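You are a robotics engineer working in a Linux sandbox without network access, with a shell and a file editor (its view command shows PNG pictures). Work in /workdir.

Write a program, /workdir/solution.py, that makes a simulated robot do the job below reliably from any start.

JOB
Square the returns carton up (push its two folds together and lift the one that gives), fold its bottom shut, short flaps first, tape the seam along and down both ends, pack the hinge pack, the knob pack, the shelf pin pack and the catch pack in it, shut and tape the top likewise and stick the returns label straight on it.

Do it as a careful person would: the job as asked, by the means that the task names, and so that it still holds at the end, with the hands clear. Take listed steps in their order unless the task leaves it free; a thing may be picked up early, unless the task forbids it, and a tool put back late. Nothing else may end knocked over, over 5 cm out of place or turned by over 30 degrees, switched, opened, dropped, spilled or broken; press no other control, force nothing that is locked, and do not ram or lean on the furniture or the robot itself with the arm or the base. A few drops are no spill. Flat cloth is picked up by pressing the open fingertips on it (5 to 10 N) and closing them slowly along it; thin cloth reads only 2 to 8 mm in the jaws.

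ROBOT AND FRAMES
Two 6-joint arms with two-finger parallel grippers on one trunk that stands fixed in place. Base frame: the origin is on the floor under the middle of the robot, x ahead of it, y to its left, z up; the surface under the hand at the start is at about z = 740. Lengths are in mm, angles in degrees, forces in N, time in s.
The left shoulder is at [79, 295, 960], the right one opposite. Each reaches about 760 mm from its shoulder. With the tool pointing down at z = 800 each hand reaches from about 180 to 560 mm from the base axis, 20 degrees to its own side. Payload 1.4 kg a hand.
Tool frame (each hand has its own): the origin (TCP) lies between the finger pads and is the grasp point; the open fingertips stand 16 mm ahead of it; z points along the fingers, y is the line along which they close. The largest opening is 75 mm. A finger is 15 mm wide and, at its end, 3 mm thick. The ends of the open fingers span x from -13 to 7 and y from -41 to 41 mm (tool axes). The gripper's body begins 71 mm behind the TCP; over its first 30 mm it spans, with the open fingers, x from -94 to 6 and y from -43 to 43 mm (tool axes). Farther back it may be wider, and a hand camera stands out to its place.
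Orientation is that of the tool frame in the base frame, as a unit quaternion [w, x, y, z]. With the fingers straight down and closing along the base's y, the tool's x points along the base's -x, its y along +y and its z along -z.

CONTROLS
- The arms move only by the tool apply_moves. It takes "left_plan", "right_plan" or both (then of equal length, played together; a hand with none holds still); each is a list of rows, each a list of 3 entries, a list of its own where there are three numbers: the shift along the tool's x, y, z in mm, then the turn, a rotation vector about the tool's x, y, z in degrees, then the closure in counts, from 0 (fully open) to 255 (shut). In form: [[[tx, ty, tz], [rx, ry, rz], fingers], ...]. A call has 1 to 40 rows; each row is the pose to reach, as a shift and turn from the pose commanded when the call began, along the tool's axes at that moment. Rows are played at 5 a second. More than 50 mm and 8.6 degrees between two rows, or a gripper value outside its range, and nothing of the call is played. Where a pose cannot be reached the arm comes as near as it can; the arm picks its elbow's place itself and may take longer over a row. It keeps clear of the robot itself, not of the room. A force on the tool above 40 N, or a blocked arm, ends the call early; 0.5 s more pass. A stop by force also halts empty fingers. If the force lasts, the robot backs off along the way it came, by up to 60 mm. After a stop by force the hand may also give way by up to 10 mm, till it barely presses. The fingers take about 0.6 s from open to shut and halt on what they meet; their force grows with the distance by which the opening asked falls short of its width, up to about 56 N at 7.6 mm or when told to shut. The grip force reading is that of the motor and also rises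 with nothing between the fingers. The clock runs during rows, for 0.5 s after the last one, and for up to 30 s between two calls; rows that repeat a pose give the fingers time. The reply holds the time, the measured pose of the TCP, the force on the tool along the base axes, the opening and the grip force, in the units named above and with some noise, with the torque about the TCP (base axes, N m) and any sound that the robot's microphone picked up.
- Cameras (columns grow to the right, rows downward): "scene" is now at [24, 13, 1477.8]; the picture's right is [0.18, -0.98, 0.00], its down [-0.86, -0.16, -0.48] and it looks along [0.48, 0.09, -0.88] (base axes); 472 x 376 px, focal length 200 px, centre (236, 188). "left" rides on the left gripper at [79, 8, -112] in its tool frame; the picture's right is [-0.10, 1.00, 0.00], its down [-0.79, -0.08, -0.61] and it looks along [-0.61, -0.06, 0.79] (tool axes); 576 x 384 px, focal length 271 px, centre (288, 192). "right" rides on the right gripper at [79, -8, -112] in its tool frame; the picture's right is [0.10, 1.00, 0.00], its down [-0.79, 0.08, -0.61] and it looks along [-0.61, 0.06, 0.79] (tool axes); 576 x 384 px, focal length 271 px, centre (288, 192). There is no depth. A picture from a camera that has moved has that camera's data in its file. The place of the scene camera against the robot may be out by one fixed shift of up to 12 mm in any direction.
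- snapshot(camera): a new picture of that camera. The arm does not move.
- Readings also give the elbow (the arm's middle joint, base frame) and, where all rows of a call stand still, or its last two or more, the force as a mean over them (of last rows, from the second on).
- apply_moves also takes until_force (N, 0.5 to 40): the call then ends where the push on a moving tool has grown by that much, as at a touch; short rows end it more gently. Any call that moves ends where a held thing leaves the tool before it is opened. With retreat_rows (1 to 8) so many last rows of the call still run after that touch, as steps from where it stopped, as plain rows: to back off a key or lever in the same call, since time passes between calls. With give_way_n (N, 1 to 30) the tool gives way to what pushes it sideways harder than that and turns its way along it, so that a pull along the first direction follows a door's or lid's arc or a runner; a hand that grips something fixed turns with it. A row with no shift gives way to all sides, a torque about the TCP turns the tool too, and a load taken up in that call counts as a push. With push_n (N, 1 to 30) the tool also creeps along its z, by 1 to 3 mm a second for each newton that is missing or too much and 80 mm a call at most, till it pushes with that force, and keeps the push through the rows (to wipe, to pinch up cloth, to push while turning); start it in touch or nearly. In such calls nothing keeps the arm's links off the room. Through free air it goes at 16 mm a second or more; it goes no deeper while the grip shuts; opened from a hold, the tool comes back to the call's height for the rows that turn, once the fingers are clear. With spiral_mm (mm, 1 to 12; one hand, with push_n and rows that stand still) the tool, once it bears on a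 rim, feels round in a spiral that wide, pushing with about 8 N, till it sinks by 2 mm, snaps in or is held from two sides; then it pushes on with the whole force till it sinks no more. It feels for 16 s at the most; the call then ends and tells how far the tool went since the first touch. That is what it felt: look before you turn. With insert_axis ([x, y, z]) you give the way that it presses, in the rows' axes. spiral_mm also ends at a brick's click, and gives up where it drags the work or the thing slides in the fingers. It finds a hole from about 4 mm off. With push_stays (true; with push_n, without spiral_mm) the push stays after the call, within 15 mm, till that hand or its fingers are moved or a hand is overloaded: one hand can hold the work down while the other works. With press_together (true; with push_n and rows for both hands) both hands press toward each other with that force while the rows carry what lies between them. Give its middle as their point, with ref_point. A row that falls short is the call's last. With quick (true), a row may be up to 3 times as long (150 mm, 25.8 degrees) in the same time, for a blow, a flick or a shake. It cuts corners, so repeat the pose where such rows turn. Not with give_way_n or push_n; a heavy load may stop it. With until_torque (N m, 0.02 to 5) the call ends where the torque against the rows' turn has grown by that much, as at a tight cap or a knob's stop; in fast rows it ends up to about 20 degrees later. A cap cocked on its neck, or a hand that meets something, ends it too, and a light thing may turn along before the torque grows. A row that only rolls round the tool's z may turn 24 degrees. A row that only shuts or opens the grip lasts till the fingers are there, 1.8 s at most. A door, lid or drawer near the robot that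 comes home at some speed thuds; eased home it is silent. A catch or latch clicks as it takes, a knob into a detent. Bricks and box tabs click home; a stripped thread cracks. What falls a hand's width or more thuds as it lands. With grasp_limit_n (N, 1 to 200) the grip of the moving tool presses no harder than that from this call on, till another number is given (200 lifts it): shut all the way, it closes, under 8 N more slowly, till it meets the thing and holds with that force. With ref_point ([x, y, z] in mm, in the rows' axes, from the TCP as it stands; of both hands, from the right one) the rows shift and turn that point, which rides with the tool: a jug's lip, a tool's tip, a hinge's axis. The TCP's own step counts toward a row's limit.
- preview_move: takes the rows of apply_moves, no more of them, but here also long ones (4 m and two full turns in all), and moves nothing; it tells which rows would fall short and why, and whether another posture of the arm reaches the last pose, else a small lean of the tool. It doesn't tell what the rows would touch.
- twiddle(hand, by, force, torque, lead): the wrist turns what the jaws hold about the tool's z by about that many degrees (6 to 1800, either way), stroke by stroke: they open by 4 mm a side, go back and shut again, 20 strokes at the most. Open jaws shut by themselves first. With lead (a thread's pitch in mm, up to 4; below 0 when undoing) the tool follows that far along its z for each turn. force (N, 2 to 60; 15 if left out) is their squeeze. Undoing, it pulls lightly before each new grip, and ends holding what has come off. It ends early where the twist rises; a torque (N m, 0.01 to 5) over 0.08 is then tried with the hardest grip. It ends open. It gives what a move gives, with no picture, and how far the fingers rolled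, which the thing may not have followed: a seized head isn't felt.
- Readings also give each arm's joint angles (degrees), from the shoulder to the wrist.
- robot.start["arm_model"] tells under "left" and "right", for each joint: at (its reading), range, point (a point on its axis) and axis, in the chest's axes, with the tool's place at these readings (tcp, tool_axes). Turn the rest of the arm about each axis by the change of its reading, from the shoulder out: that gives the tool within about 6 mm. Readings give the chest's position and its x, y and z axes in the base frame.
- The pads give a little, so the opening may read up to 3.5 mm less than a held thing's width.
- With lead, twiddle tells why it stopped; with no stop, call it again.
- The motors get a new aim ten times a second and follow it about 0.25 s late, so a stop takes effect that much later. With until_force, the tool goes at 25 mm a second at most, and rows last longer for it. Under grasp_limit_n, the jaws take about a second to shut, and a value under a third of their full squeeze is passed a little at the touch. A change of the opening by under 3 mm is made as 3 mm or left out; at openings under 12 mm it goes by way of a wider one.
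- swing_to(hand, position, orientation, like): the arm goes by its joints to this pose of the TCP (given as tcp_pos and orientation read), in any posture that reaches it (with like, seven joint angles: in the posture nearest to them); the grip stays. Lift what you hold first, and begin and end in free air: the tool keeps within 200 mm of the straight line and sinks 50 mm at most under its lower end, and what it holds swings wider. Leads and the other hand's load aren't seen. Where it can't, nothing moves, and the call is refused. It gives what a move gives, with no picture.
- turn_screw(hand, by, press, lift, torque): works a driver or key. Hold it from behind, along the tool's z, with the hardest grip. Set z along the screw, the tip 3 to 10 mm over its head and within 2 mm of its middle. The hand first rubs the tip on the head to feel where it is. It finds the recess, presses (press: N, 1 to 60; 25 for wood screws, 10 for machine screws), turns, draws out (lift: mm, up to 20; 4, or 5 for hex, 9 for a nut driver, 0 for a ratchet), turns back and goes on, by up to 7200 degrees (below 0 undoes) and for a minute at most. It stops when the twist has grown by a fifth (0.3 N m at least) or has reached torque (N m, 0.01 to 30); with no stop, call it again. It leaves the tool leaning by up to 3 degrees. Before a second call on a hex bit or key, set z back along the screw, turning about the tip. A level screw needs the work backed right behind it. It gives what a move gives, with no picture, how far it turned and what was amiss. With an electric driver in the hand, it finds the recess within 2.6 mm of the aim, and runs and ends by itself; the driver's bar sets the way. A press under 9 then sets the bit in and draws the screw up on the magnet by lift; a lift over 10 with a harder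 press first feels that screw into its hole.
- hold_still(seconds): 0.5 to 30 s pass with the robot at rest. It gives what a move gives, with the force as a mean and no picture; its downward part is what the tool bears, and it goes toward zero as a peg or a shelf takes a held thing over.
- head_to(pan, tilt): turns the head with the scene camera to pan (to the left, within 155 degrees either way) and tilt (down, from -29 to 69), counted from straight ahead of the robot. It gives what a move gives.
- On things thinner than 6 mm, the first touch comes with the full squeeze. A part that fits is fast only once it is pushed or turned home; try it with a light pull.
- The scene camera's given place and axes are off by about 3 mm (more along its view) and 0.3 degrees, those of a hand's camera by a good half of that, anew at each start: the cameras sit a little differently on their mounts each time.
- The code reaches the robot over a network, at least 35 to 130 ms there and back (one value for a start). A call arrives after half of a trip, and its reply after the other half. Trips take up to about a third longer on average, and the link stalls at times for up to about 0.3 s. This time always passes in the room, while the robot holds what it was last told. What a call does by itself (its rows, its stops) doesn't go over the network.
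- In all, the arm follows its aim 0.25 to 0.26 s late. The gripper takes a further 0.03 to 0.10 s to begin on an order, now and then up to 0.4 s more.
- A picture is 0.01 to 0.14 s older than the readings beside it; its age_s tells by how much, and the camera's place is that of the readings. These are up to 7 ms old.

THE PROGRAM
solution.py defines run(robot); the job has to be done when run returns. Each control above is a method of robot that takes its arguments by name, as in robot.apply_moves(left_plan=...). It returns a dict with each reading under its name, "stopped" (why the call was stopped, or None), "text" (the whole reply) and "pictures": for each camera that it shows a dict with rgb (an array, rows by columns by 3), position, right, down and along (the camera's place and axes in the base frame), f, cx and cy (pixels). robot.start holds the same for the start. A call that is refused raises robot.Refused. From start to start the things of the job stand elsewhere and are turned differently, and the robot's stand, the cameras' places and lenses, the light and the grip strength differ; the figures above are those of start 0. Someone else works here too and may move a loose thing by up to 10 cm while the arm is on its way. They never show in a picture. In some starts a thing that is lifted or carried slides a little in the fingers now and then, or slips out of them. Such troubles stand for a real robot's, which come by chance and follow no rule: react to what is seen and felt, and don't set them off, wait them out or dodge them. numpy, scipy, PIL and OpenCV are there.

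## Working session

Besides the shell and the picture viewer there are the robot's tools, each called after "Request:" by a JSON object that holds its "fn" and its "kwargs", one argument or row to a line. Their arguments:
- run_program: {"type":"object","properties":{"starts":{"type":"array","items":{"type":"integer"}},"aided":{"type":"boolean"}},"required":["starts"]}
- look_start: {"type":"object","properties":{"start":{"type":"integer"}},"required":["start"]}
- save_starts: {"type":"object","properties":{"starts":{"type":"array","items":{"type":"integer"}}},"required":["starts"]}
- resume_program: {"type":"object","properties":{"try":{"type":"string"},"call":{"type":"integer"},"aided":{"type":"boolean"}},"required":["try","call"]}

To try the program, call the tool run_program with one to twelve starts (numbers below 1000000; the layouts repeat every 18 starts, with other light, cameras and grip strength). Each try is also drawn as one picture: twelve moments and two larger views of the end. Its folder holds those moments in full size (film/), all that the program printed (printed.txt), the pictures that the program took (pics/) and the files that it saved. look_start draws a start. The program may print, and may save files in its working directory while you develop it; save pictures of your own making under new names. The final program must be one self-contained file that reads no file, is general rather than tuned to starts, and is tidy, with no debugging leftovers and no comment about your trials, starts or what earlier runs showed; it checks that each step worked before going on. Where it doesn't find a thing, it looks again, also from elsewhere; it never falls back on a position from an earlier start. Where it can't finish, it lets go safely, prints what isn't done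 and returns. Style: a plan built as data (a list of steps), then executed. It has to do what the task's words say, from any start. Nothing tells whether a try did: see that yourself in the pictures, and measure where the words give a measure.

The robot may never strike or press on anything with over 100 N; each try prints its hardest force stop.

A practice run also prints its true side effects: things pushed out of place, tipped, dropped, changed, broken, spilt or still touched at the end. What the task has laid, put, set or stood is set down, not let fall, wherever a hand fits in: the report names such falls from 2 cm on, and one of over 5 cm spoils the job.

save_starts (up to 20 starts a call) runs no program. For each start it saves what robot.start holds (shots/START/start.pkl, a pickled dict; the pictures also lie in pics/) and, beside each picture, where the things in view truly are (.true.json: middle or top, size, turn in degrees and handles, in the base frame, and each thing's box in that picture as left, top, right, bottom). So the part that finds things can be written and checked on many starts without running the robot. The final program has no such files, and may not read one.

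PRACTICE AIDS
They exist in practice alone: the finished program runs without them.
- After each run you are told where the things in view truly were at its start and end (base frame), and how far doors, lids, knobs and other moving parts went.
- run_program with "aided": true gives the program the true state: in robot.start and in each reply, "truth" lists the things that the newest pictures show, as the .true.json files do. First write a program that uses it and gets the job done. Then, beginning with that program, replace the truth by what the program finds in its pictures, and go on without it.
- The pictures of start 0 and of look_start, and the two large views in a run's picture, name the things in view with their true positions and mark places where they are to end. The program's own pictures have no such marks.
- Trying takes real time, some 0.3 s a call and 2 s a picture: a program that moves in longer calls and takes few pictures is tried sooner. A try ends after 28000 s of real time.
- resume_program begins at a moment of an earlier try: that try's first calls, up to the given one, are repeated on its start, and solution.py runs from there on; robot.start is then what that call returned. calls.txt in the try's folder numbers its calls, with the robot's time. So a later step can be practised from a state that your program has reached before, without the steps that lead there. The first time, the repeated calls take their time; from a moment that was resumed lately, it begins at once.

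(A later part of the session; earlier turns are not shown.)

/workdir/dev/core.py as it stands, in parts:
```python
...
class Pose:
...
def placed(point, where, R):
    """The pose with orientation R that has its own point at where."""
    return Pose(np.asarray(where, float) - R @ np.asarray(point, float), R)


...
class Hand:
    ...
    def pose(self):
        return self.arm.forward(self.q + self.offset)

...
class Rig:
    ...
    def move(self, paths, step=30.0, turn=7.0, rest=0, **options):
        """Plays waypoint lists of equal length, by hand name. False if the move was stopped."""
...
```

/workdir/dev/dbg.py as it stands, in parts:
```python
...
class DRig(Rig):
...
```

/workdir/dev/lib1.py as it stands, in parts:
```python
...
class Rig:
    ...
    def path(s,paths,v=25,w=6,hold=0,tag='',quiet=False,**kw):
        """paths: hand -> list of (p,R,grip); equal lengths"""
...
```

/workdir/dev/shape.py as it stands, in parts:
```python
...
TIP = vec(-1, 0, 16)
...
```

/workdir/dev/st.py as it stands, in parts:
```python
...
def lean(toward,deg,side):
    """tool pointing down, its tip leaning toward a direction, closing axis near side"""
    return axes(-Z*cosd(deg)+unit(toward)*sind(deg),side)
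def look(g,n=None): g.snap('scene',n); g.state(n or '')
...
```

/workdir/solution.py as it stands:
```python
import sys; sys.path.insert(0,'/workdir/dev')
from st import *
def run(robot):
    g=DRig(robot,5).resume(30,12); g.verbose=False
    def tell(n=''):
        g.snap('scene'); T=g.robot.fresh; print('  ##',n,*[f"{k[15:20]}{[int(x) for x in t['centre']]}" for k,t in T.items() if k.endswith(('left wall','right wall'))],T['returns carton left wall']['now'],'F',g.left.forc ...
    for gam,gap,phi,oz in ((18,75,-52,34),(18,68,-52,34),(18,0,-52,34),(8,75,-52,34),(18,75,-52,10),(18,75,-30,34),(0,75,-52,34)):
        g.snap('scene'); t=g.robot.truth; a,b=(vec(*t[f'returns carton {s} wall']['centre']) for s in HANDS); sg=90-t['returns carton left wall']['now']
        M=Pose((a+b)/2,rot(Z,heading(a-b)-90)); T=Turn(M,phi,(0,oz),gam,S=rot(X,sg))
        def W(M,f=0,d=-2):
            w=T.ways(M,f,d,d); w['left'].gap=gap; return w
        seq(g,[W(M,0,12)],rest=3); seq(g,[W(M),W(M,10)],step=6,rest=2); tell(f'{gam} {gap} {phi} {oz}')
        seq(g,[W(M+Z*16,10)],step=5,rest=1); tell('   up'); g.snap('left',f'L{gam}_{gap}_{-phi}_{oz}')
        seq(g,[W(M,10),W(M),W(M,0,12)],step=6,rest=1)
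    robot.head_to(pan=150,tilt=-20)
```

```bash
cd /workdir; ls runs/029_start5 runs/029_start5/pics | head -80; cat runs/029_start5/calls.txt | cut -c1-150; ./lg 4; ls v
```

```text
runs/029_start5:
calls.txt
down.pkl
down.png
film
film.png
free.pkl
free.png
lift.pkl
lift.png
log.txt
pics
pre.pkl
pre.png
printed.txt
r45.pkl
r45.png
r90.pkl
r90.png
rel.pkl
rel.png
solution.py
sq.pkl
sq.png
states.pk
stiff.txt

runs/029_start5/pics:
000_left.json
000_left.png
000_right.json
000_right.png
000_scene.json
000_scene.png
011_scene.json
011_scene.png
014_scene.json
014_scene.png
017_scene.json
017_scene.png
019_scene.json
019_scene.png
021_scene.json
021_scene.png
023_scene.json
023_scene.png
025_scene.json
025_scene.png
027_scene.json
027_scene.png
029_scene.json
029_scene.png
030_scene.json
030_scene.png
1 3.9 s apply_moves
2 7.2 s apply_moves
3 12.0 s apply_moves
4 19.6 s apply_moves
5 22.8 s apply_moves
6 25.6 s apply_moves
7 29.9 s apply_moves
8 30.0 s snapshot
9 36.1 s apply_moves
10 36.3 s snapshot
11 42.0 s apply_moves
12 42.1 s snapshot
13 46.1 s apply_moves
14 46.3 s snapshot
15 47.5 s apply_moves
16 47.7 s snapshot
17 50.8 s apply_moves
18 50.9 s snapshot
19 53.6 s apply_moves
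20 53.7 s snapshot
21 55.4 s apply_moves
22 55.6 s snapshot
23 59.0 s apply_moves
24 59.1 s snapshot
25 59.3 s snapshot
26 62.1 s head_to
/workdir/runs/029_start5
   ##  bw=46 lw=134 rw=134 carton:[391, -127, 742] y-91 t0
   ## free bw=98 ltf=1 lw=82 carton:[391, -125, 742] y-91 t0 red tape gun:[398, -488, 769] y-16 t0
[11] l p=394 16 855 e=-1 1 -2|0 1 -0 F=-2 2 3 g=75/0 q=27 31 147 -66 43 -64
[11] r p=387 -306 860 e=1 -1 -2|-1 -0 0 F=-0 0 1 g=0/43 q=-26 39 104 56 26 -18
   ## pre bw=98 ltf=1 lw=82 carton:[391, -125, 742] y-91 t0
[13] l p=389 0 858 e=-6 -6 1|-0 -0 -2 F=-1 2 -4 g=75/1 q=30 32 146 -67 44 -64
[13] r p=386 -251 862 e=-1 4 -1|0 0 1 F=2 -4 0 g=0/42 q=-18 32 115 37 24 -2
   ## sq bw=109 ltf=1 lw=71 carton:[397, -109, 765] y-85 t12
[15] l p=387 -3 874 e=-8 -10 2|-1 -0 -3 F=-0 2 -3 g=75/0 q=30 28 145 -63 43 -64
[15] r p=384 -249 878 e=-3 6 1|1 1 0 F=0 -2 -2 g=0/42 q=-18 31 115 40 23 -1
   ## lift bw=112 ltf=1 lw=68 carton:[393, -108, 783] y-82 t16
[17] l p=413 -5 940 e=-4 -11 10|-2 -2 -3 F=-4 1 0 g=75/0 q=24 20 115 -3 28 -42
[17] r p=407 -247 941 e=-4 9 4|2 1 1 F=-1 1 -2 g=0/42 q=-17 26 104 52 22 2
   ## r45 bw=116 ltf=1 lw=64 rw=64 carton:[335, -128, 874] y-60 t90
[19] l p=425 -2 889 e=-1 -9 3|-2 -2 -2 F=-5 0 1 g=75/0 q=20 45 85 32 14 -28
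[19] r p=416 -245 901 e=-5 10 9|3 1 1 F=-0 -0 2 g=0/42 q=-16 33 106 44 22 2
   ## r90 bw=116 ltf=1 lw=64 rw=64 carton:[335, -125, 874] y-61 t90
[21] l p=424 -3 876 e=-2 -9 4|-2 -2 -2 F=-1 1 1 g=75/0 q=20 47 86 30 14 -28
[21] r p=416 -245 885 e=-5 10 8|3 1 1 F=0 -1 1 g=0/42 q=-16 35 106 41 22 2
   ## down bw=116 ltf=1 lw=64 rw=64 carton:[334, -125, 874] y-61 t90
[23] l p=427 47 872 e=-0 1 1|0 0 0 F=0 -0 1 g=75/0 q=14 48 82 50 15 -45
[23] r p=422 -296 879 e=2 -0 2|0 -0 -0 F=-2 3 1 g=0/42 q=-23 40 97 55 24 -11
   ## rel bw=116 ltf=1 lw=64 rw=64 carton:[334, -125, 874] y-61 t90
     carton {'centre': [334.0, -125.0, 874.0], 'yaw': -61.0, 'tilt': 90}
     carton inside {'top': [406.0, -85.0, 921.0], 'yaw': -61.0}
     carton left wall {'centre': [363.0, -22.0, 874.0], 'axis': [0.0, 0.0, 1.0], 'pivot': [443.0, -20.0, 874.0], 'now': 63.9}
     carton right wall {'centre': [469.0, -218.0, 874.0], 'axis': [0.0, 0.0, 1.0], 'pivot': [389.0, -220.0, 874.0], 'now': 63.9}
     carton right bottom flap {'centre': [469.0, -218.0, 964.0], 'axis': [-1.0, -0.05, 0.0], 'pivot': [469.0, -218.0, 923.0], 'now': -0.0}
     carton left top flap {'centre': [363.0, -22.0, 784.0], 'axis': [-1.0, -0.05, 0.0], 'pivot': [363.0, -22.0, 825.0], 'now': 1.2}
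     carton left bottom flap {'centre': [363.0, -22.0, 964.0], 'axis': [1.0, 0.05, 0.0], 'pivot': [363.0, -22.0, 923.0], 'now': 0.0}
     carton right top flap {'centre': [469.0, -218.0, 784.0], 'axis': [1.0, 0.05, 0.0], 'pivot': [469.0, -218.0, 825.0], 'now': 0.0}
     carton back wall {'centre': [497.0, -115.0, 874.0], 'axis': [0.0, 0.0, 1.0], 'pivot': [549.0, -212.0, 874.0], 'now': 116.1}
     carton front bottom flap {'centre': [334.0, -125.0, 968.0], 'axis': [-0.48, 0.88, 0.0], 'pivot': [334.0, -125.0, 927.0], 'now': 0.3}
     carton back top flap {'centre': [497.0, -115.0, 780.0], 'axis': [-0.48, 0.88, 0.0], 'pivot': [497.0, -115.0, 821.0], 'now': -0.2}
a.png
all1.png
all2.png
b.png
c.png
h.png
lay.png
o.png
s0.png
```

View /workdir/start0/pics/000_scene.png

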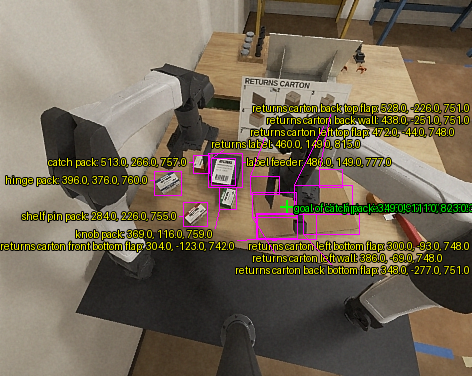

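View /workdir/runs/029_start5/film.png

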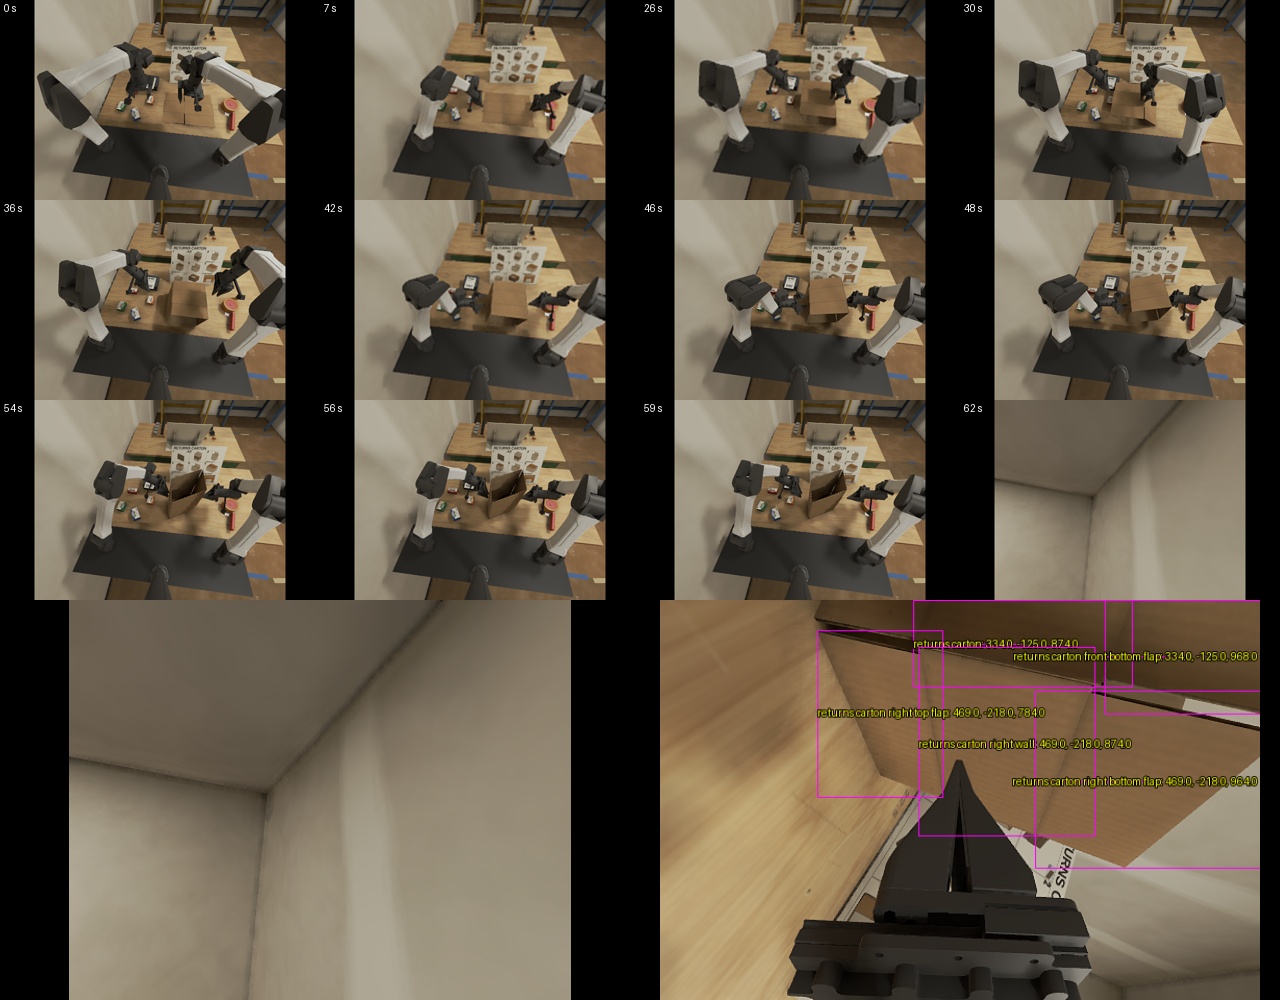

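```bash
cd /workdir; ./lg 1; ./lg 2; ./lg 3; cat runs/031_start5/solution.py; ls runs/032_start5
```

```text
/workdir/runs/032_start5
  ## 18 75 -52 34 left [396, -18, 823] right[392, -242, 823] 81.7 F [ 0.1 11.   0.2] [  0.8 -11.5   0.3] z 859
  ##    up right[393, -241, 837] left [394, -18, 823] 78.7 F [-0.3  7.3 -1.3] [ 0.7 -6.6 -1.5] z 876
  ## 18 68 -52 34 left [396, -11, 823] right[395, -235, 823] 81.4 F [1.5 9.6 0.7] [-1.3 -8.2  0.3] z 860
  ##    up right[397, -235, 836] left [395, -12, 823] 77.8 F [-0.2  8.1 -0.8] [ 2.6 -9.  -1.9] z 878
  ## 18 0 -52 34 left [396, -5, 823] right[400, -229, 822] 80.6 F [-1.9 11.5  1.3] [  1.3 -11.1  -1.4] z 860
  ##    up right[398, -217, 841] left [396, 5, 818] 60.3 F [ 0.6  2.2 -2.1] [ 1.2 -3.5 -2. ] z 885
  ## 8 75 -52 34 right[404, -207, 826] left [400, 16, 814] 55.9 F [-1.2  4.5  1.6] [ 0.7 -5.1 -1.7] z 854
  ##    up right[402, -206, 843] left [398, 15, 816] 55.9 F [-0.7  1.3 -2.7] [ 1.1 -2.3 -2.1] z 874
  ## 18 75 -52 10 right[409, -202, 829] left [400, 20, 813] 54.4 F [ 0.1  6.2 -0.7] [ 1.  -3.3 -2.2] z 832
  ##    up right[407, -200, 845] left [401, 21, 815] 53.8 F [ 0.   1.  -2.3] [ 1.8 -2.3 -3.5] z 858
  ## 18 75 -30 34 right[422, -196, 833] left [404, 26, 813] 53.4 F [-0.8  4.5 -0.3] [-0.2 -1.2 -0.6] z 853
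  ##    up right[420, -194, 845] left [404, 27, 814] 52.3 F [ 0.2  2.9 -2. ] [ 1.7 -2.8 -2.5] z 874
  ## 0 75 -52 34 left [408, 37, 816] right[429, -185, 814] 60.2 F [-4.4 11.2  0.9] [  0.4 -10.7  -0.2] z 846
  ##    up right[426, -181, 826] left [411, 41, 815] 57.5 F [ 1.   5.5 -2. ] [ 1.7 -8.  -2.3] z 863
/workdir/runs/031_start5
[15] l p=396 -13 858 e=1 -1 1|0 -1 0 F=-2 14 4 g=75/0 q=33 28 142 -52 50 -71
[15] r p=389 -268 856 e=-1 1 -2|-0 0 0 F=0 -13 -0 g=0/42 q=-23 44 108 50 11 -20
  ##  front[393, -119, 742] 0  left [395, -18, 823]82.3  [-1.0, 0.02, 0.0] right[390, -242, 823]82.3  [-1.0, 0.02, 0.0] back [392, -141, 904]97.7  [-1.0, 0.02, 0.0]
[17] r p=391 -269 870 e=1 0 -4|-1 -1 0 F=2 -10 -3 g=0/42 q=-23 42 108 52 11 -20
  ## right up front[394, -119, 748] 3  left [395, -18, 823]78.6  [-1.0, 0.01, 0.0] right[392, -242, 836]78.6  [-1.0, 0.01, 0.0] back [393, -141, 910]101.4  [-1.0, 0.01, 0.0]
[20] r p=391 -269 858 e=1 1 -1|-1 -1 0 F=-2 -9 0 g=0/42 q=-23 44 108 49 11 -19
  ##  front[394, -119, 742] 0  left [395, -18, 823]81.7  [-1.0, 0.01, 0.0] right[393, -242, 824]81.7  [-1.0, 0.01, 0.0] back [394, -141, 905]98.3  [-1.0, 0.01, 0.0]
[23] l p=397 -14 875 e=2 -2 2|-0 -2 0 F=-1 10 -1 g=75/0 q=33 24 141 -49 50 -71
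  ## left up front[394, -119, 742] 0  right[393, -241, 824]82.2  [-1.0, 0.01, 0.0] left [395, -17, 823]82.2  [-1.0, 0.01, 0.0] back [393, -140, 905]97.9  [-1.0, 0.01, 0.0]
[25] r p=392 -268 870 e=1 1 -4|-1 -0 0 F=1 -8 -2 g=0/43 q=-23 42 108 52 11 -19
  ## both up front[394, -119, 748] 3  right[392, -241, 836]78.9  [-1.0, 0.01, 0.0] left [394, -17, 823]78.9  [-1.0, 0.01, 0.0] back [393, -140, 911]101.1  [-1.0, 0.01, 0.0]
[27] l p=392 -18 900 e=-3 -6 2|-1 -1 -2 F=1 6 -3 g=75/0 q=33 19 140 -43 49 -71
[27] r p=390 -267 896 e=0 2 -3|-0 -0 0 F=-0 -6 -2 g=0/42 q=-23 38 107 56 11 -19
  ##  front[391, -121, 761] 10  right[391, -240, 862]73.5  [-1.0, 0.0, -0.01] left [390, -19, 824]73.5  [-1.0, 0.0, -0.01] back [390, -138, 924]106.6  [-1.0, 0.0, -0.01]
  ##  front[391, -121, 762] 10  right[391, -239, 863]73.3  [-1.0, -0.01, -0.01] left [390, -19, 824]73.3  [-1.0, -0.01, -0.01] back [390, -138, 924]106.7  [-1.0, -0.01, -0.01]
[31] l p=391 -20 900 e=-4 -8 -2|0 -0 -1 F=-1 11 0 g=75/0 q=34 18 140 -40 49 -71
[31] r p=392 -264 904 e=2 5 0|0 -0 -0 F=4 -12 0 g=0/42 q=-22 36 109 53 10 -16
  ##  front[392, -119, 766] 12  right[393, -237, 871]70.5  [-1.0, -0.02, -0.01] left [389, -19, 824]70.5  [-1.0, -0.02, -0.01] back [390, -137, 928]109.5  [-1.0, -0.02, -0.01]

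right_tcp_pos: [390.1, -261.3, 912.4]
right_orientation: [0.094, 0.144, 0.749, 0.639]
right_contact_force: [3.9, -11.7, 0.1]
right_mean force: [3.0, -11.9, 0.14]
right_torque: [-0.04, 0.04, 0.01]
right_finger_gap: 0.0
right_finger_force: 42.5
right_joint angles: [-22.4, 36.1, 0.0, 108.6, 53.4, 10.0, -15.7]
right_elbow: [222.1, -366.9, 1173.0]
left joints allow a turn about the tool's z of: [40.0, -190.0]
right joints allow a turn about the tool's z of: [140.0, -110.0]
chest position: [-0.1, 0.1, 960.1]
chest axes: [[1.0, 0.0, 0.0], [0.0, 1.0, 0.0], [0.0, 0.0, 1.0]]
head pan, tilt: [6.2, 60.0]
/workdir/runs/030_start5
  !! room right -4.1
[11] l p=394 7 856 e=-1 1 -1|-0 1 -0 F=0 1 2 g=75/0 q=30 26 144 -50 46 -72
[11] r p=391 -288 858 e=1 -0 -1|-1 -0 0 F=-0 0 2 g=0/42 q=-26 48 101 63 13 -30
   ## pre bw=98 ltf=1 lw=82 carton:[391, -125, 742] y-91 t0
[13] l p=391 -12 858 e=-4 -3 1|-0 -0 -1 F=1 7 1 g=75/0 q=33 27 142 -52 48 -71
[13] r p=389 -270 857 e=-2 2 -2|-0 0 0 F=2 -8 -1 g=0/42 q=-23 45 107 52 11 -22
   ## sq bw=98 ltf=1 lw=82 carton:[392, -119, 742] y-91 t0
[15] l p=393 -15 878 e=-3 -6 4|-1 -2 -1 F=-1 4 -2 g=75/0 q=33 24 142 -50 48 -71
[15] r p=388 -270 869 e=-2 2 -6|-1 -0 0 F=0 -4 -2 g=0/43 q=-23 42 107 54 11 -22
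   ## lift bw=100 ltf=1 lw=80 carton:[390, -123, 748] y-90 t3
[17] l p=418 -20 940 e=-1 -10 9|-2 -3 -2 F=-3 1 -0 g=75/0 q=26 24 105 12 29 -53
[17] r p=411 -268 934 e=-3 5 -0|0 1 1 F=-0 -1 -1 g=0/42 q=-22 36 100 62 10 -15
   ## r45 bw=104 ltf=1 lw=76 carton:[396, -113, 742] y-86 t0
[19] l p=429 -22 901 e=1 -12 15|-6 -2 -2 F=0 -0 3 g=75/0 q=21 55 67 55 9 -47
[19] r p=422 -266 897 e=-2 7 7|2 1 -0 F=-2 3 1 g=0/42 q=-21 42 101 52 9 -10
   ## r90 bw=128 ltf=1 lw=52 carton:[383, -65, 742] y-79 t0
[21] l p=426 -20 882 e=-2 -11 11|-4 -1 -1 F=-2 -0 2 g=75/0 q=21 56 69 52 10 -46
[21] r p=422 -266 882 e=-2 7 6|2 1 0 F=-0 0 2 g=0/42 q=-21 44 100 51 9 -12
   ## down bw=138 ltf=1 lw=42 carton:[377, -46, 742] y-75 t0
[23] l p=429 29 874 e=0 -1 3|-0 0 0 F=-4 -1 1 g=75/0 q=16 58 64 74 13 -63
[23] r p=426 -313 876 e=3 -0 1|0 -1 -0 F=-2 3 2 g=0/43 q=-27 54 85 78 12 -36
   ## rel bw=131 ltf=1 lw=49 carton:[378, -32, 742] y-75 t0
     carton left wall {'centre': [362.0, 25.0, 805.0], 'axis': [-0.96, -0.26, 0.0], 'pivot': [376.0, -26.0, 865.0], 'now': 49.1}
     carton back wall {'centre': [405.0, -132.0, 866.0], 'axis': [-0.96, -0.26, 0.0], 'pivot': [435.0, -239.0, 865.0], 'now': 130.9}
import sys; sys.path.insert(0,'/workdir/dev')
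from st import *
def run(robot):
    g=DRig(robot,5).resume(30,14)
    sg=8; M=Pose((391,-125,823),rot(Z,-1))@Pose((0,-80*sind(sg),0))
    T=Turn(M,-52,(0,34),S=rot(X,sg)); F=10
    W=lambda M,f=F:T.ways(M,f,-3,-3)
    def tell(n=''):
        g.snap('scene'); print('  ##',n,*[f"{k[15:20] or 'front'}{[int(x) for x in t['centre']]}{t.get('now','')} {t.get('tilt','')} {t.get('axis','')}" for k,t in g.robot.fresh.items() if k.endswith(('wall','returns carton'))])
    seq(g,[W(M)],step=6,rest=2); tell()
    g.go('right',W(M+Z*15)['right'],step=5,rest=1); tell('right up'); g.snap('right','R1')
    g.go('right',W(M)['right'],step=5,rest=1); tell(); g.snap('right','R0')
    g.go('left',W(M+Z*15)['left'],step=5,rest=1); tell('left up')
    g.go('right',W(M+Z*15)['right'],step=5,rest=1); tell('both up')
    seq(g,[W(M+Z*40)],step=6,rest=2); tell()
    g.robot.hold_still(seconds=3); tell()
    seq(g,[W(M+Z*45)],step=2,rest=2,push_n=10,press_together=True); tell(); print(g.reading['text'][-600:])
    robot.head_to(pan=150,tilt=-20)
L0_75_52_34.pkl
L0_75_52_34.png
L18_0_52_34.pkl
L18_0_52_34.png
L18_68_52_34.pkl
L18_68_52_34.png
L18_75_30_34.pkl
L18_75_30_34.png
L18_75_52_10.pkl
L18_75_52_10.png
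L18_75_52_34.pkl
L18_75_52_34.png
L8_75_52_34.pkl
L8_75_52_34.png
calls.txt
film
film.png
log.txt
pics
printed.txt
solution.py
states.pk
```

```bash
cd /workdir; for d in runs/00[2-9]* runs/01[0-9]*; do echo $d $(ls $d | grep png | grep -v film | tr '\n' ' '); done; cat dev/m.py; cat dev/gunm.py
```

```text
runs/002_start16
runs/003_start16
runs/004_start16 g3.png g4.png l0.png l1.png l2.png l3.png
runs/005_start5 a0.png b15.png b25.png b35.png b4.png b50.png b65.png b8.png b80.png b90.png c0.png c1.png l0.png l1.png l2.png l3.png r0.png r1.png r2.png r3.png
runs/006_start5 left00.png left01.png left02.png left03.png left04.png left05.png left06.png left07.png left08.png left09.png left10.png left11.png left12.png left13.png left14.png left15.png left16.png left17.png left18.png left19.png left20.png left21.png left22.png left23.png left24.png left25.png right00.png right01.png right02.png right03.png right04.png right05.png right06.png right07.png right08.png right09.png right10.png right11.png right12.png right13.png right14.png right15.png right16.png right17.png right18.png right19.png right20.png right21.png right22.png right23.png right24.png right25.png s0.png
runs/007_start5 p0.png p1.png p2.png p3.png p4.png q0.png q10.png q11.png q12.png q13.png q14.png q20.png q21.png q22.png q23.png q30.png q31.png s4.png s5.png
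runs/008_start5 p1.png p2.png p3.png p4.png q0.png q10.png q11.png q12.png q13.png q20.png q21.png q22.png q23.png q30.png q31.png s4.png s5.png
runs/009_start5 h0.png h1.png h2.png h3.png
runs/010_start5 b0.png b14.png b22.png b35.png b4.png b50.png b65.png b78.png b8.png c0.png c1.png
runs/011_start5 b0.png b14.png b22.png b35.png b4.png b50.png b65.png b76.png b8.png c0.png c1.png
runs/012_start5 b12.png b16.png b20.png b24.png b28.png b4.png b8.png l0.png r0.png
runs/013_start5 b0.png b1.5.png b14.png b25.png b3.png b40.png b5.png b60.png b76.png b8.png c0.png c1.png l0.png r0.png
runs/014_start5
runs/015_start5
runs/016_start5 a0.png a1.png b0.png b1.png b2.png b3.png f100.png f45.png f80.png l100.png l45.png l80.png
runs/017_start5 a1.png b0.png b1.png b2.png b3.png b4.png b5.png f100.png f45.png f80.png held.png l100.png l45.png l80.png
runs/018_start5 a1.png b0.png b1.png b2.png b3.png b4.png b5.png f100.png f45.png f80.png held.png l100.png l45.png l80.png
runs/019_start5 o105.png o135.png sh.png sq.png
#!/usr/bin/env python3
# montage: m.py out cols scale files...
import sys,cv2,numpy as np
out,cols,sc=sys.argv[1],int(sys.argv[2]),float(sys.argv[3])
ims=[]
for f in sys.argv[4:]:
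    im=cv2.imread(f)
    im=cv2.resize(im,None,fx=sc,fy=sc,interpolation=cv2.INTER_CUBIC if sc>1 else cv2.INTER_AREA)
    cv2.putText(im,f.split('/')[-1][:-4],(3,14),0,0.45,(0,255,255),1)
    ims.append(im)
H=max(i.shape[0] for i in ims);W=max(i.shape[1] for i in ims)
ims=[cv2.copyMakeBorder(i,0,H-i.shape[0],0,W-i.shape[1],0) for i in ims]
while len(ims)%cols: ims.append(np.zeros_like(ims[0]))
cv2.imwrite(out,np.vstack([np.hstack(ims[i:i+cols]) for i in range(0,len(ims),cols)]))
import sys,pickle
from lib1 import *
Ps={P['name'].strip('/'):P for P in pickle.load(open('../runs/006_start5/ba.pk','rb'))}
O=V(398,-488,740)-V(3.5,-3,0); u=rot(Z,-16)@X; v=np.cross(Z,u); S=3
def ortho(P,z):
    a,b=np.meshgrid(np.arange(-170,170,1/S),np.arange(80,-80,-1/S))
    G=O+a[...,None]*u+b[...,None]*v+Z*z; q=(G-P['tC'])@P['tR']
    o=cv2.remap(P['rgb'],(P['f']*q[...,0]/q[...,2]+P['cx']-.5).astype('f4'),(P['f']*q[...,1]/q[...,2]+P['cy']-.5).astype('f4'),cv2.INTER_CUBIC)[:,:,::-1].copy()
    for k in range(-160,170,20):
        for m in range(-60,80,20): cv2.circle(o,((k+170)*S,(80-m)*S),1,(255,255,0),-1)
        cv2.putText(o,str(k),((k+170)*S-10,12),0,.35,(0,0,0))
    for m in range(-60,80,20): cv2.putText(o,str(m),(0,(80-m)*S+4),0,.35,(0,0,0))
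    cv2.putText(o,P['name']+' z%d'%z,(30,40),0,.5,(255,0,0))
    return o
cv2.imwrite('../v/a.png',np.vstack([ortho(Ps['right24'],53),ortho(Ps['right22'],53),ortho(Ps['right17'],44)]))
```

```bash
cd /workdir; python3 dev/m.py v/a.png 2 1.2 runs/004_start16/g3.png runs/004_start16/g4.png runs/006_start5/right24.png runs/006_start5/right17.png; python3 dev/m.py v/b.png 2 1.2 runs/004_start16/l0.png runs/004_start16/l1.png runs/004_start16/l2.png runs/004_start16/l3.png; cat runs/008_start5/solution.py
```

```text
import sys; sys.path.insert(0,'/workdir/dev')
from dbg import *
ROLLER=vec(141,-50.5,0)
def run(robot):
    g=DRig(robot,5); L,R=g.left,g.right
    G=Pose(vec(-68,-18.5,-2),rot(Y,-25)@DOWN); gun=Pose((398,-488,769),rot(Z,-16))
    P=gun@G
    g.move({'left':[Way(Pose((300,250,950),DOWN),0)],'right':[Way(P+Z*150,60)]})
    g.go('right',P+Z*50,rest=3)
    g.go('right',P,step=10,rest=3); g.snap('right','p1')
    g.go('right',Way(gap=0),rest=5); g.snap('right','p2')
    g.go('right',P+Z*120,step=10,rest=8); g.snap('right','p3'); g.state()
    at=G.inv()@ROLLER
    def pose(x,z,lam,y=-170): return placed(ROLLER,vec(x,y,z),rot(Y,-lam)@np.column_stack([-Z,X,-Y]))@G
    g.go('right',Way(pose(490,830,30),at=at),rest=8,turn=5); g.snap('right','p4'); g.snap('scene','s4'); g.state()
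    Rl=rot(X,-35)@DOWN
    tip=vec(-3,0,16)
    g.go('left',Way(placed(tip,(330,-20,850),Rl),4)); g.go('left',placed(tip,(330,-20,760),Rl),rest=3); g.snap('left','q0')
    for f in (0,2,4,6,8):
        g.go('left',Way(placed(tip,(330,-20,748),Rl),push=-Z*f,at=tip),step=4,rest=3)
    g.save('t1')
    for i,z in enumerate((790,775,765,760)):
        g.go('right',Way(pose(490,z,30),at=at),step=5,rest=3); g.snap('left',f'q1{i}')
    for i,x in enumerate((470,440,400,370)):
        g.go('right',Way(pose(x,760,30),at=at),step=8,rest=3); g.snap('left',f'q2{i}')
    g.snap('scene','s5'); g.state()
    for i,z in enumerate((780,810)):
        g.go('right',Way(pose(370,z,30),at=at),step=8,rest=3); g.snap('left',f'q3{i}'); g.state()
    print(g.robot.fresh.keys())
```

View /workdir/v/a.png

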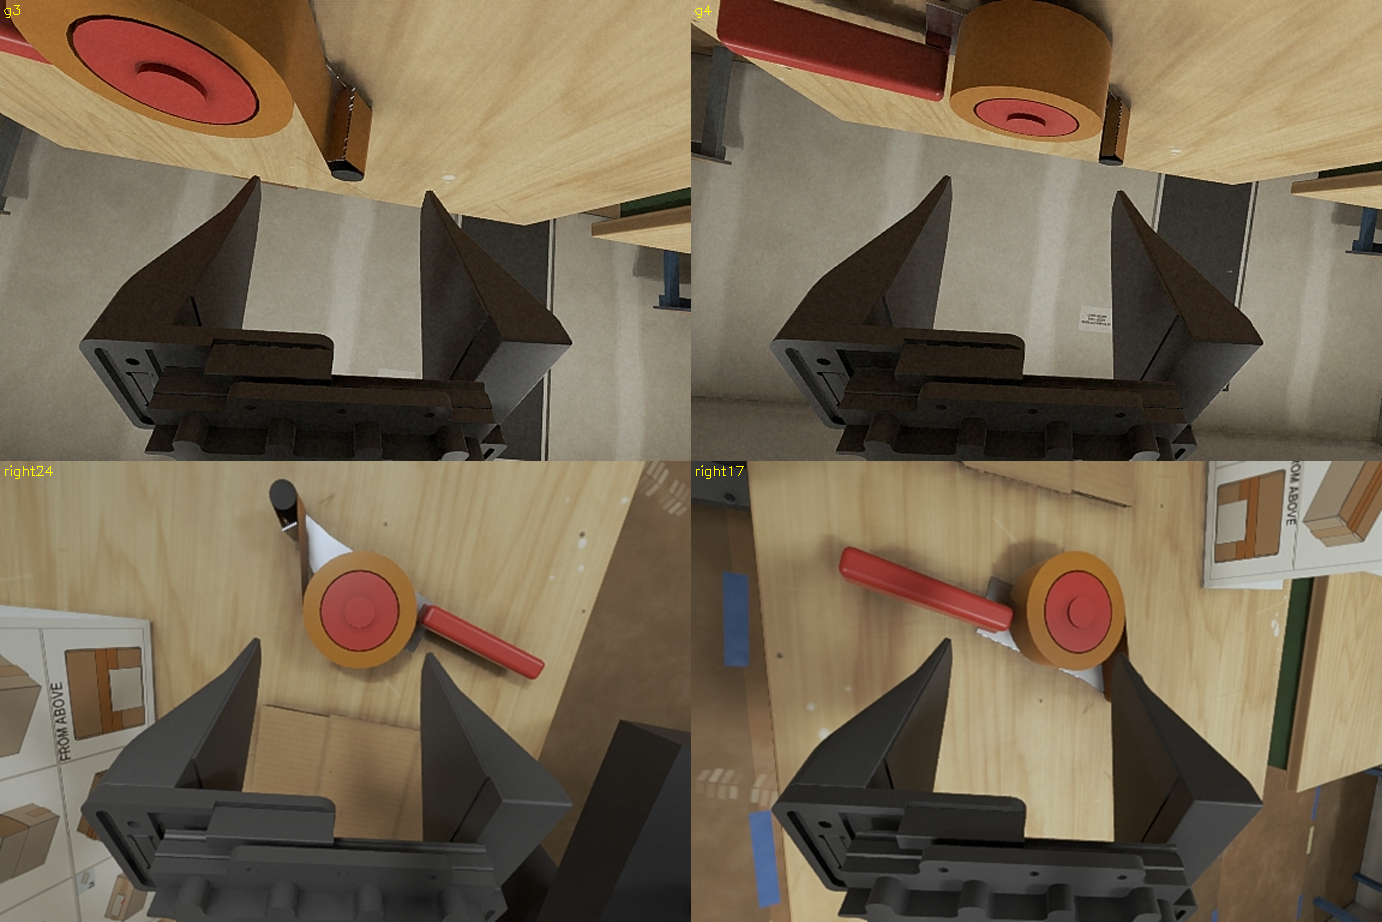

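```bash
cd /workdir/dev; python3 gunm.py; cd ..; python3 dev/m.py v/c.png 3 0.9 runs/008_start5/{p3,q0,q11,q13,q21,q23}.png
```

```text
(no output)
```

View /workdir/v/a.png

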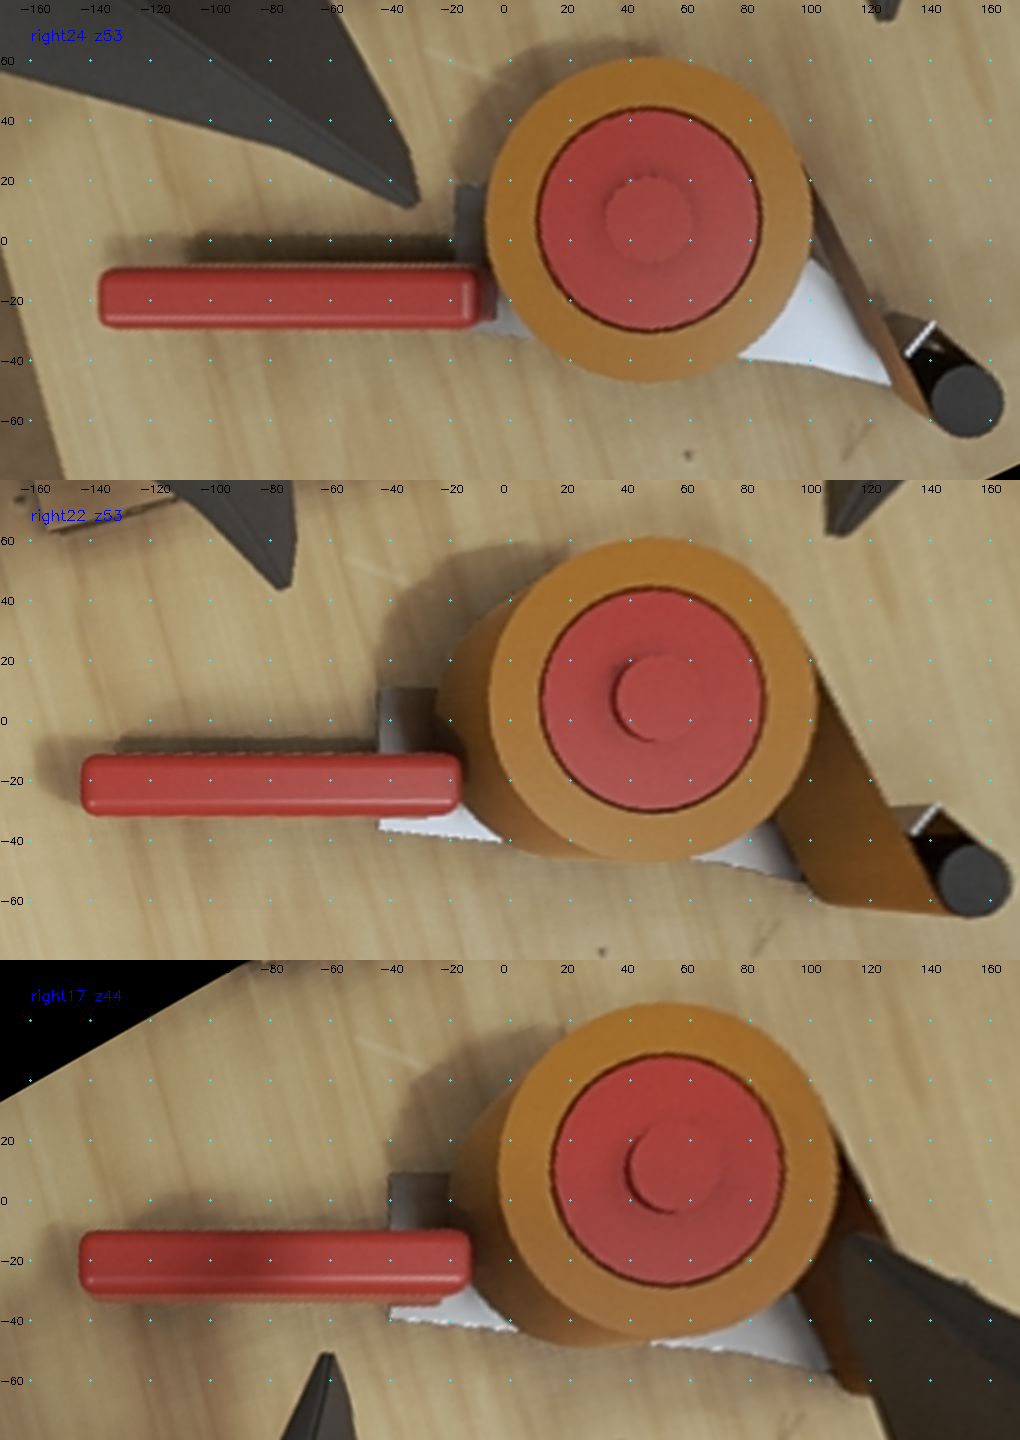

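View /workdir/v/b.png

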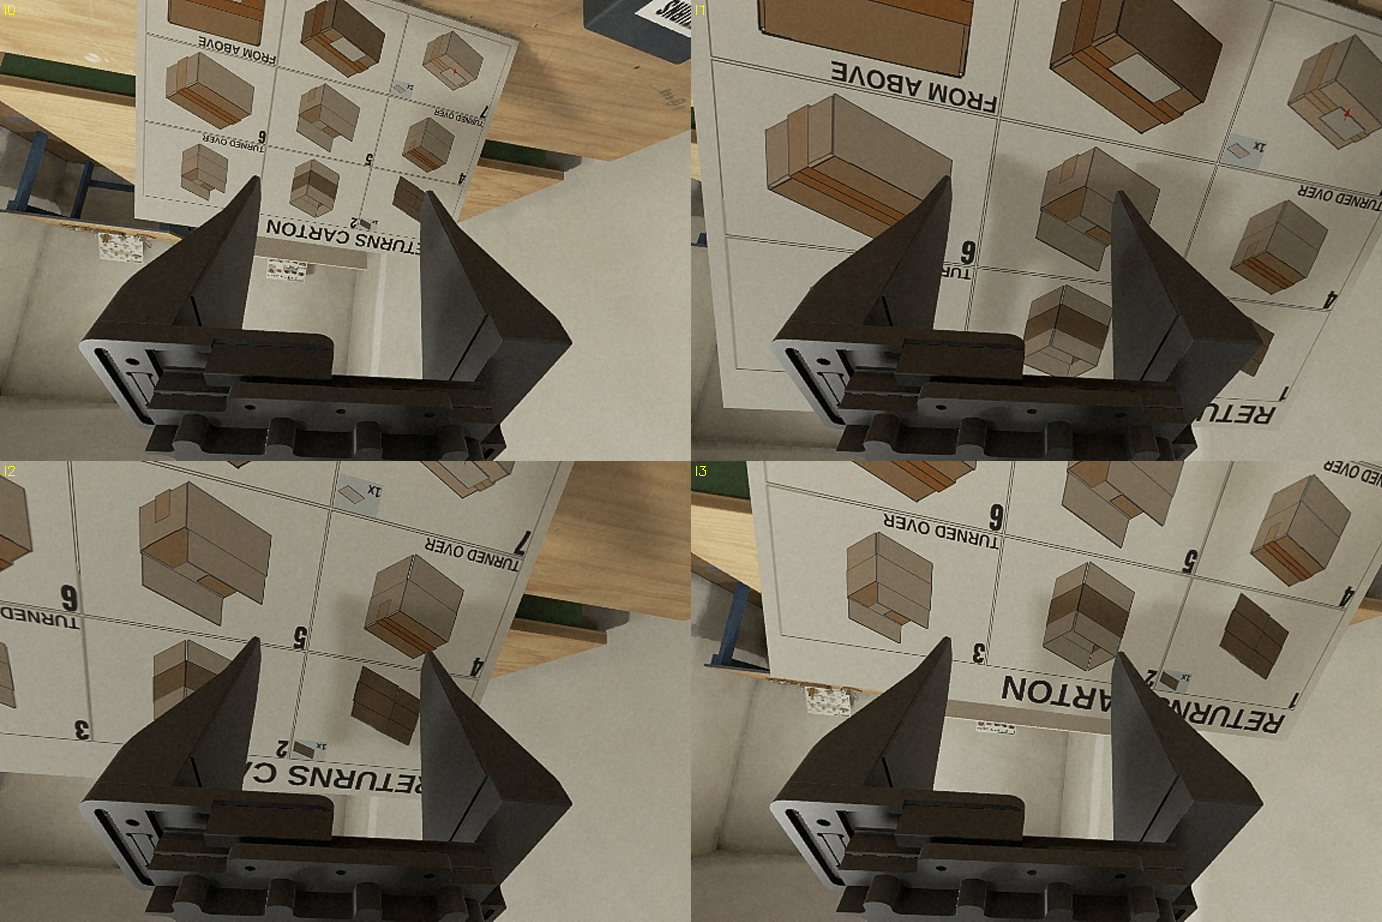

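View /workdir/v/c.png

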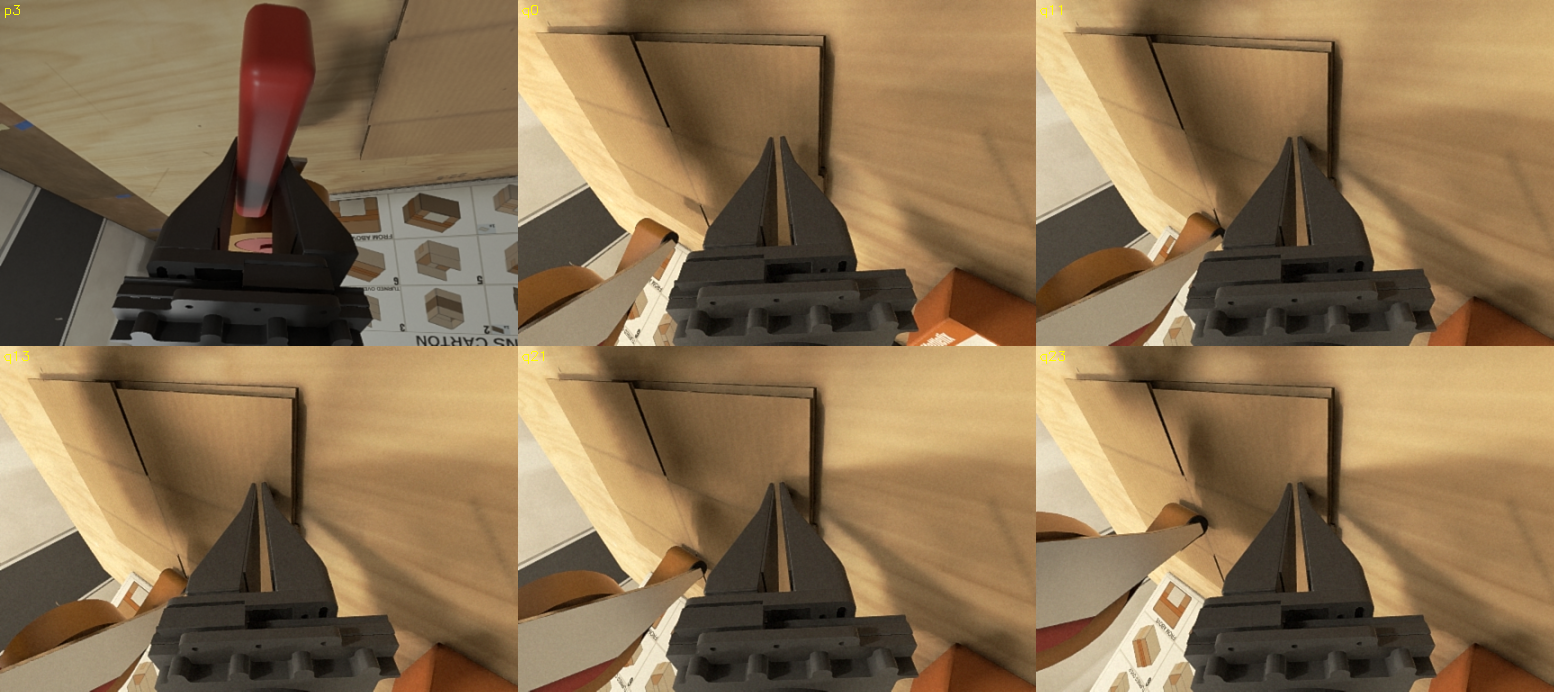

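```bash
cd /workdir; cat > solution.py <<'E'
import sys; sys.path.insert(0,'/workdir/dev')
from st import *
def run(robot):
    g=DRig(robot,5); g.verbose=False
    t=g.robot.truth['returns carton']; print(t)
    c=vec(*t['centre']); u=rot(Z,t['yaw'])@X
    pr=c+u*200; pr[2]=749
    Rr=lean(Y,20,Y); pl=c+u*0; pl[2]=749.5
    g.move({'right':[Way(placed(TIP,pr+Z*80,Rr),0),Way(placed(TIP,pr,Rr),0),Way(placed(TIP,pr,Rr),0,-Z*25,TIP)],'left':[Way(Pose(pl+Z*120,DOWN))]*3},rest=2)
    def test(name,R,gap,tip,f=10,up=0):
        W=lambda d,f,z=0:Way(placed(tip,pl+X*d+Z*(z+up),R),gap,-Z*f,tip)
        g.go('left',W(0,0,25),rest=3); g.go('left',W(0,0),W(0,f),step=6,rest=2); F0=g.left.force.copy()
        o=[]
        for d in (30,-30):
            g.go('left',W(d,f),step=6,rest=2); o.append((g.left.force.copy(),(g.left.pose()@tip-pl)[0]))
        g.go('left',W(0,f),W(0,0),W(0,0,25),step=10)
        print(name,gap,'N',F0[2].round(1),o[0][0][2].round(1),o[1][0][2].round(1),'Fx',((o[1][0][0]-o[0][0][0])/2).round(1),'travel',round((o[0][1]-o[1][1])/2,1))
    test('air',DOWN,0,TIP,0,15)
    for gap in (0,75):
        test('perp',DOWN,gap,TIP)
        for a in (15,30):
            test(f'heel{a}',rot(Y,a)@DOWN,gap,vec(-8,0,16))
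            test(f'nose{a}',rot(Y,-a)@DOWN,gap,vec(7,0,16))
        test('side20',rot(X,-20)@DOWN,gap,vec(0,-gap/2-3,16))
    look(g)
    robot.head_to(pan=150,tilt=-20)
E
```

```text
(no output)
```

Request:
{"fn": "run_program", "kwargs": {
  "starts": [5],
  "aided": true
}}

```text
start 5: the program crashed; ended at 71 s after 28 calls; force stops 1, the hardest at 40 N; side effects: returns back is still touched; returns left is still touched; picture: runs/033_start5/film.png
truly, at the start (base frame, mm): returns carton middle [393.0, -97.0, 742.0], turned -90.0 degrees; hinge pack middle [292.0, 218.0, 760.0], turned 31.0 degrees; returns carton inside top [346.0, -97.0, 823.0], turned -90.0 degrees; knob pack middle [344.0, 339.0, 759.0], turned 170.0 degrees; shelf pin pack middle [500.0, 291.0, 755.0], turned 85.0 degrees; catch pack middle [422.0, 123.0, 757.0], turned 173.0 degrees; returns label middle [558.0, 144.0, 815.0], turned -94.0 degrees; returns carton left bottom flap middle [304.0, -67.0, 748.0], turned to 0.0 degrees (shut 90.0, open 0.0); returns carton front bottom flap middle [300.0, -97.0, 742.0], turned to 0.0 degrees (shut 90.0, open 0.0); returns carton left wall middle [394.0, -67.0, 748.0], turned to 2.0 degrees (shut 90.0, open 0.0); returns carton back bottom flap middle [299.0, -257.0, 751.0], turned to 0.0 degrees (shut 90.0, open 0.0); returns carton back wall middle [393.0, -257.0, 751.0], turned to 178.0 degrees (shut 90.0, open 0.0); returns carton left top flap middle [483.0, -67.0, 748.0], turned to 0.0 degrees (shut 90.0, open 0.0); returns carton front top flap middle [487.0, -97.0, 742.0], turned to 0.0 degrees (shut 90.0, open 0.0); returns carton back top flap middle [487.0, -257.0, 751.0], turned to 0.0 degrees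 (shut 90.0, open 0.0); label feeder middle [583.0, 142.0, 777.0], turned -94.0 degrees
truly, at the end (base frame, mm): returns carton middle [401.0, -105.0, 742.0], turned -95.0 degrees; hinge pack middle [292.0, 218.0, 760.0], turned 31.0 degrees; returns carton inside top [354.0, -100.0, 823.0], turned -95.0 degrees; knob pack middle [344.0, 339.0, 759.0], turned 170.0 degrees; shelf pin pack middle [500.0, 291.0, 755.0], turned 85.0 degrees; catch pack middle [422.0, 123.0, 757.0], turned 173.0 degrees; returns label middle [558.0, 144.0, 815.0], turned -94.0 degrees; returns carton left wall middle [404.0, -75.0, 748.0], turned to 2.0 degrees (shut 90.0, open 0.0); returns carton back wall middle [386.0, -264.0, 751.0], turned to 178.0 degrees (shut 90.0, open 0.0); returns carton left bottom flap middle [315.0, -66.0, 748.0], turned to 0.0 degrees (shut 90.0, open 0.0); returns carton front bottom flap middle [308.0, -96.0, 742.0], turned to 0.1 degrees (shut 90.0, open 0.0); returns carton back bottom flap middle [293.0, -255.0, 751.0], turned to 0.0 degrees (shut 90.0, open 0.0); returns carton back top flap middle [479.0, -273.0, 751.0], turned to 0.0 degrees (shut 90.0, open 0.0); returns carton left top flap middle [494.0, -83.0, 748.0], turned to 0.0 degrees (shut 90.0, open 0.0); returns carton front top flap middle [495.0, -114.0, 742.0], turned to 0.0 degrees (shut 90.0, open 0.0); red tape gun middle [398.0, -488.0, 769.0], turned -16.0 degrees
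truly, parts that move: returns carton left bottom flap turns from 90 (shut) to 0 (open) degrees: 0 at the start, 0 to 0 on the way, 0 at the end; returns carton front bottom flap turns from 90 (shut) to 0 (open) degrees: 0 at the start, 0 to 0.1 on the way, 0.1 at the end; returns carton left wall turns from 90 (shut) to 0 (open) degrees: 2 at the start, 2 to 2 on the way, 2 at the end; returns carton back bottom flap turns from 90 (shut) to 0 (open) degrees: 0 at the start, 0 to 0 on the way, 0 at the end; returns carton back wall turns from 90 (shut) to 0 (open) degrees: 178 at the start, 178 to 178 on the way, 178 at the end; returns carton left top flap turns from 90 (shut) to 0 (open) degrees: 0 at the start, 0 to 0 on the way, 0 at the end; returns carton front top flap turns from 90 (shut) to 0 (open) degrees: 0 at the start, 0 to 0 on the way, 0 at the end; returns carton back top flap turns from 90 (shut) to 0 (open) degrees: 0 at the start, 0 to 0 on the way, 0 at the end
stopped
```

```bash
cd /workdir; ./lg
```

```text
/workdir/runs/033_start5
{'name': 'returns carton', 'centre': [393.0, -97.0, 742.0], 'size': [220.0, 106.0, 4.0], 'yaw': -90.0, 'tilt': 0, 'foot_top_z': [740.0, 743.0]}
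  !! room left -66.3
  !! room left -57.0
  !! room left -41.3
  !! room left -70.9
  !! room left -63.9
  !! room left -42.5
air 0 N 0.8 -1.3 1.2 Fx -3.3 travel 15.8
  !! room left -39.0
  !! room left -38.0
  !! room left -68.5
  !! room left -61.5
  !! room left -39.0
perp 0 N 14.9 14.2 17.3 Fx 5.2 travel 3.2
  !! room left -104.1
  !! room left -103.3
  !! room left -140.1
  !! room left -132.0
  !! room left -104.1
heel15 0 N 16.6 14.7 19.4 Fx 3.4 travel 0.7
  !! room left -78.3
nose15 0 N 16.9 13.8 14.0 Fx 7.8 travel 4.5
  !! room left -180.8
  !! room left -180.5
  !! room left -224.3
  !! room left -215.2
  !! room left -180.8
heel30 0 N 28.3 24.5 27.7 Fx 3.2 travel 4.7
  !! room left -149.5
[28] l p=388 -96 779 e=0 0 0|0 0 0 F=20 -32 12 g=0/0 q=53 87 7 87 111 54
    TEXT [] stopped in row 2 (left hand): the force on the tool passed its limit at 40 N (the readings are from after the stop); the commanded pose is now the measured one
```

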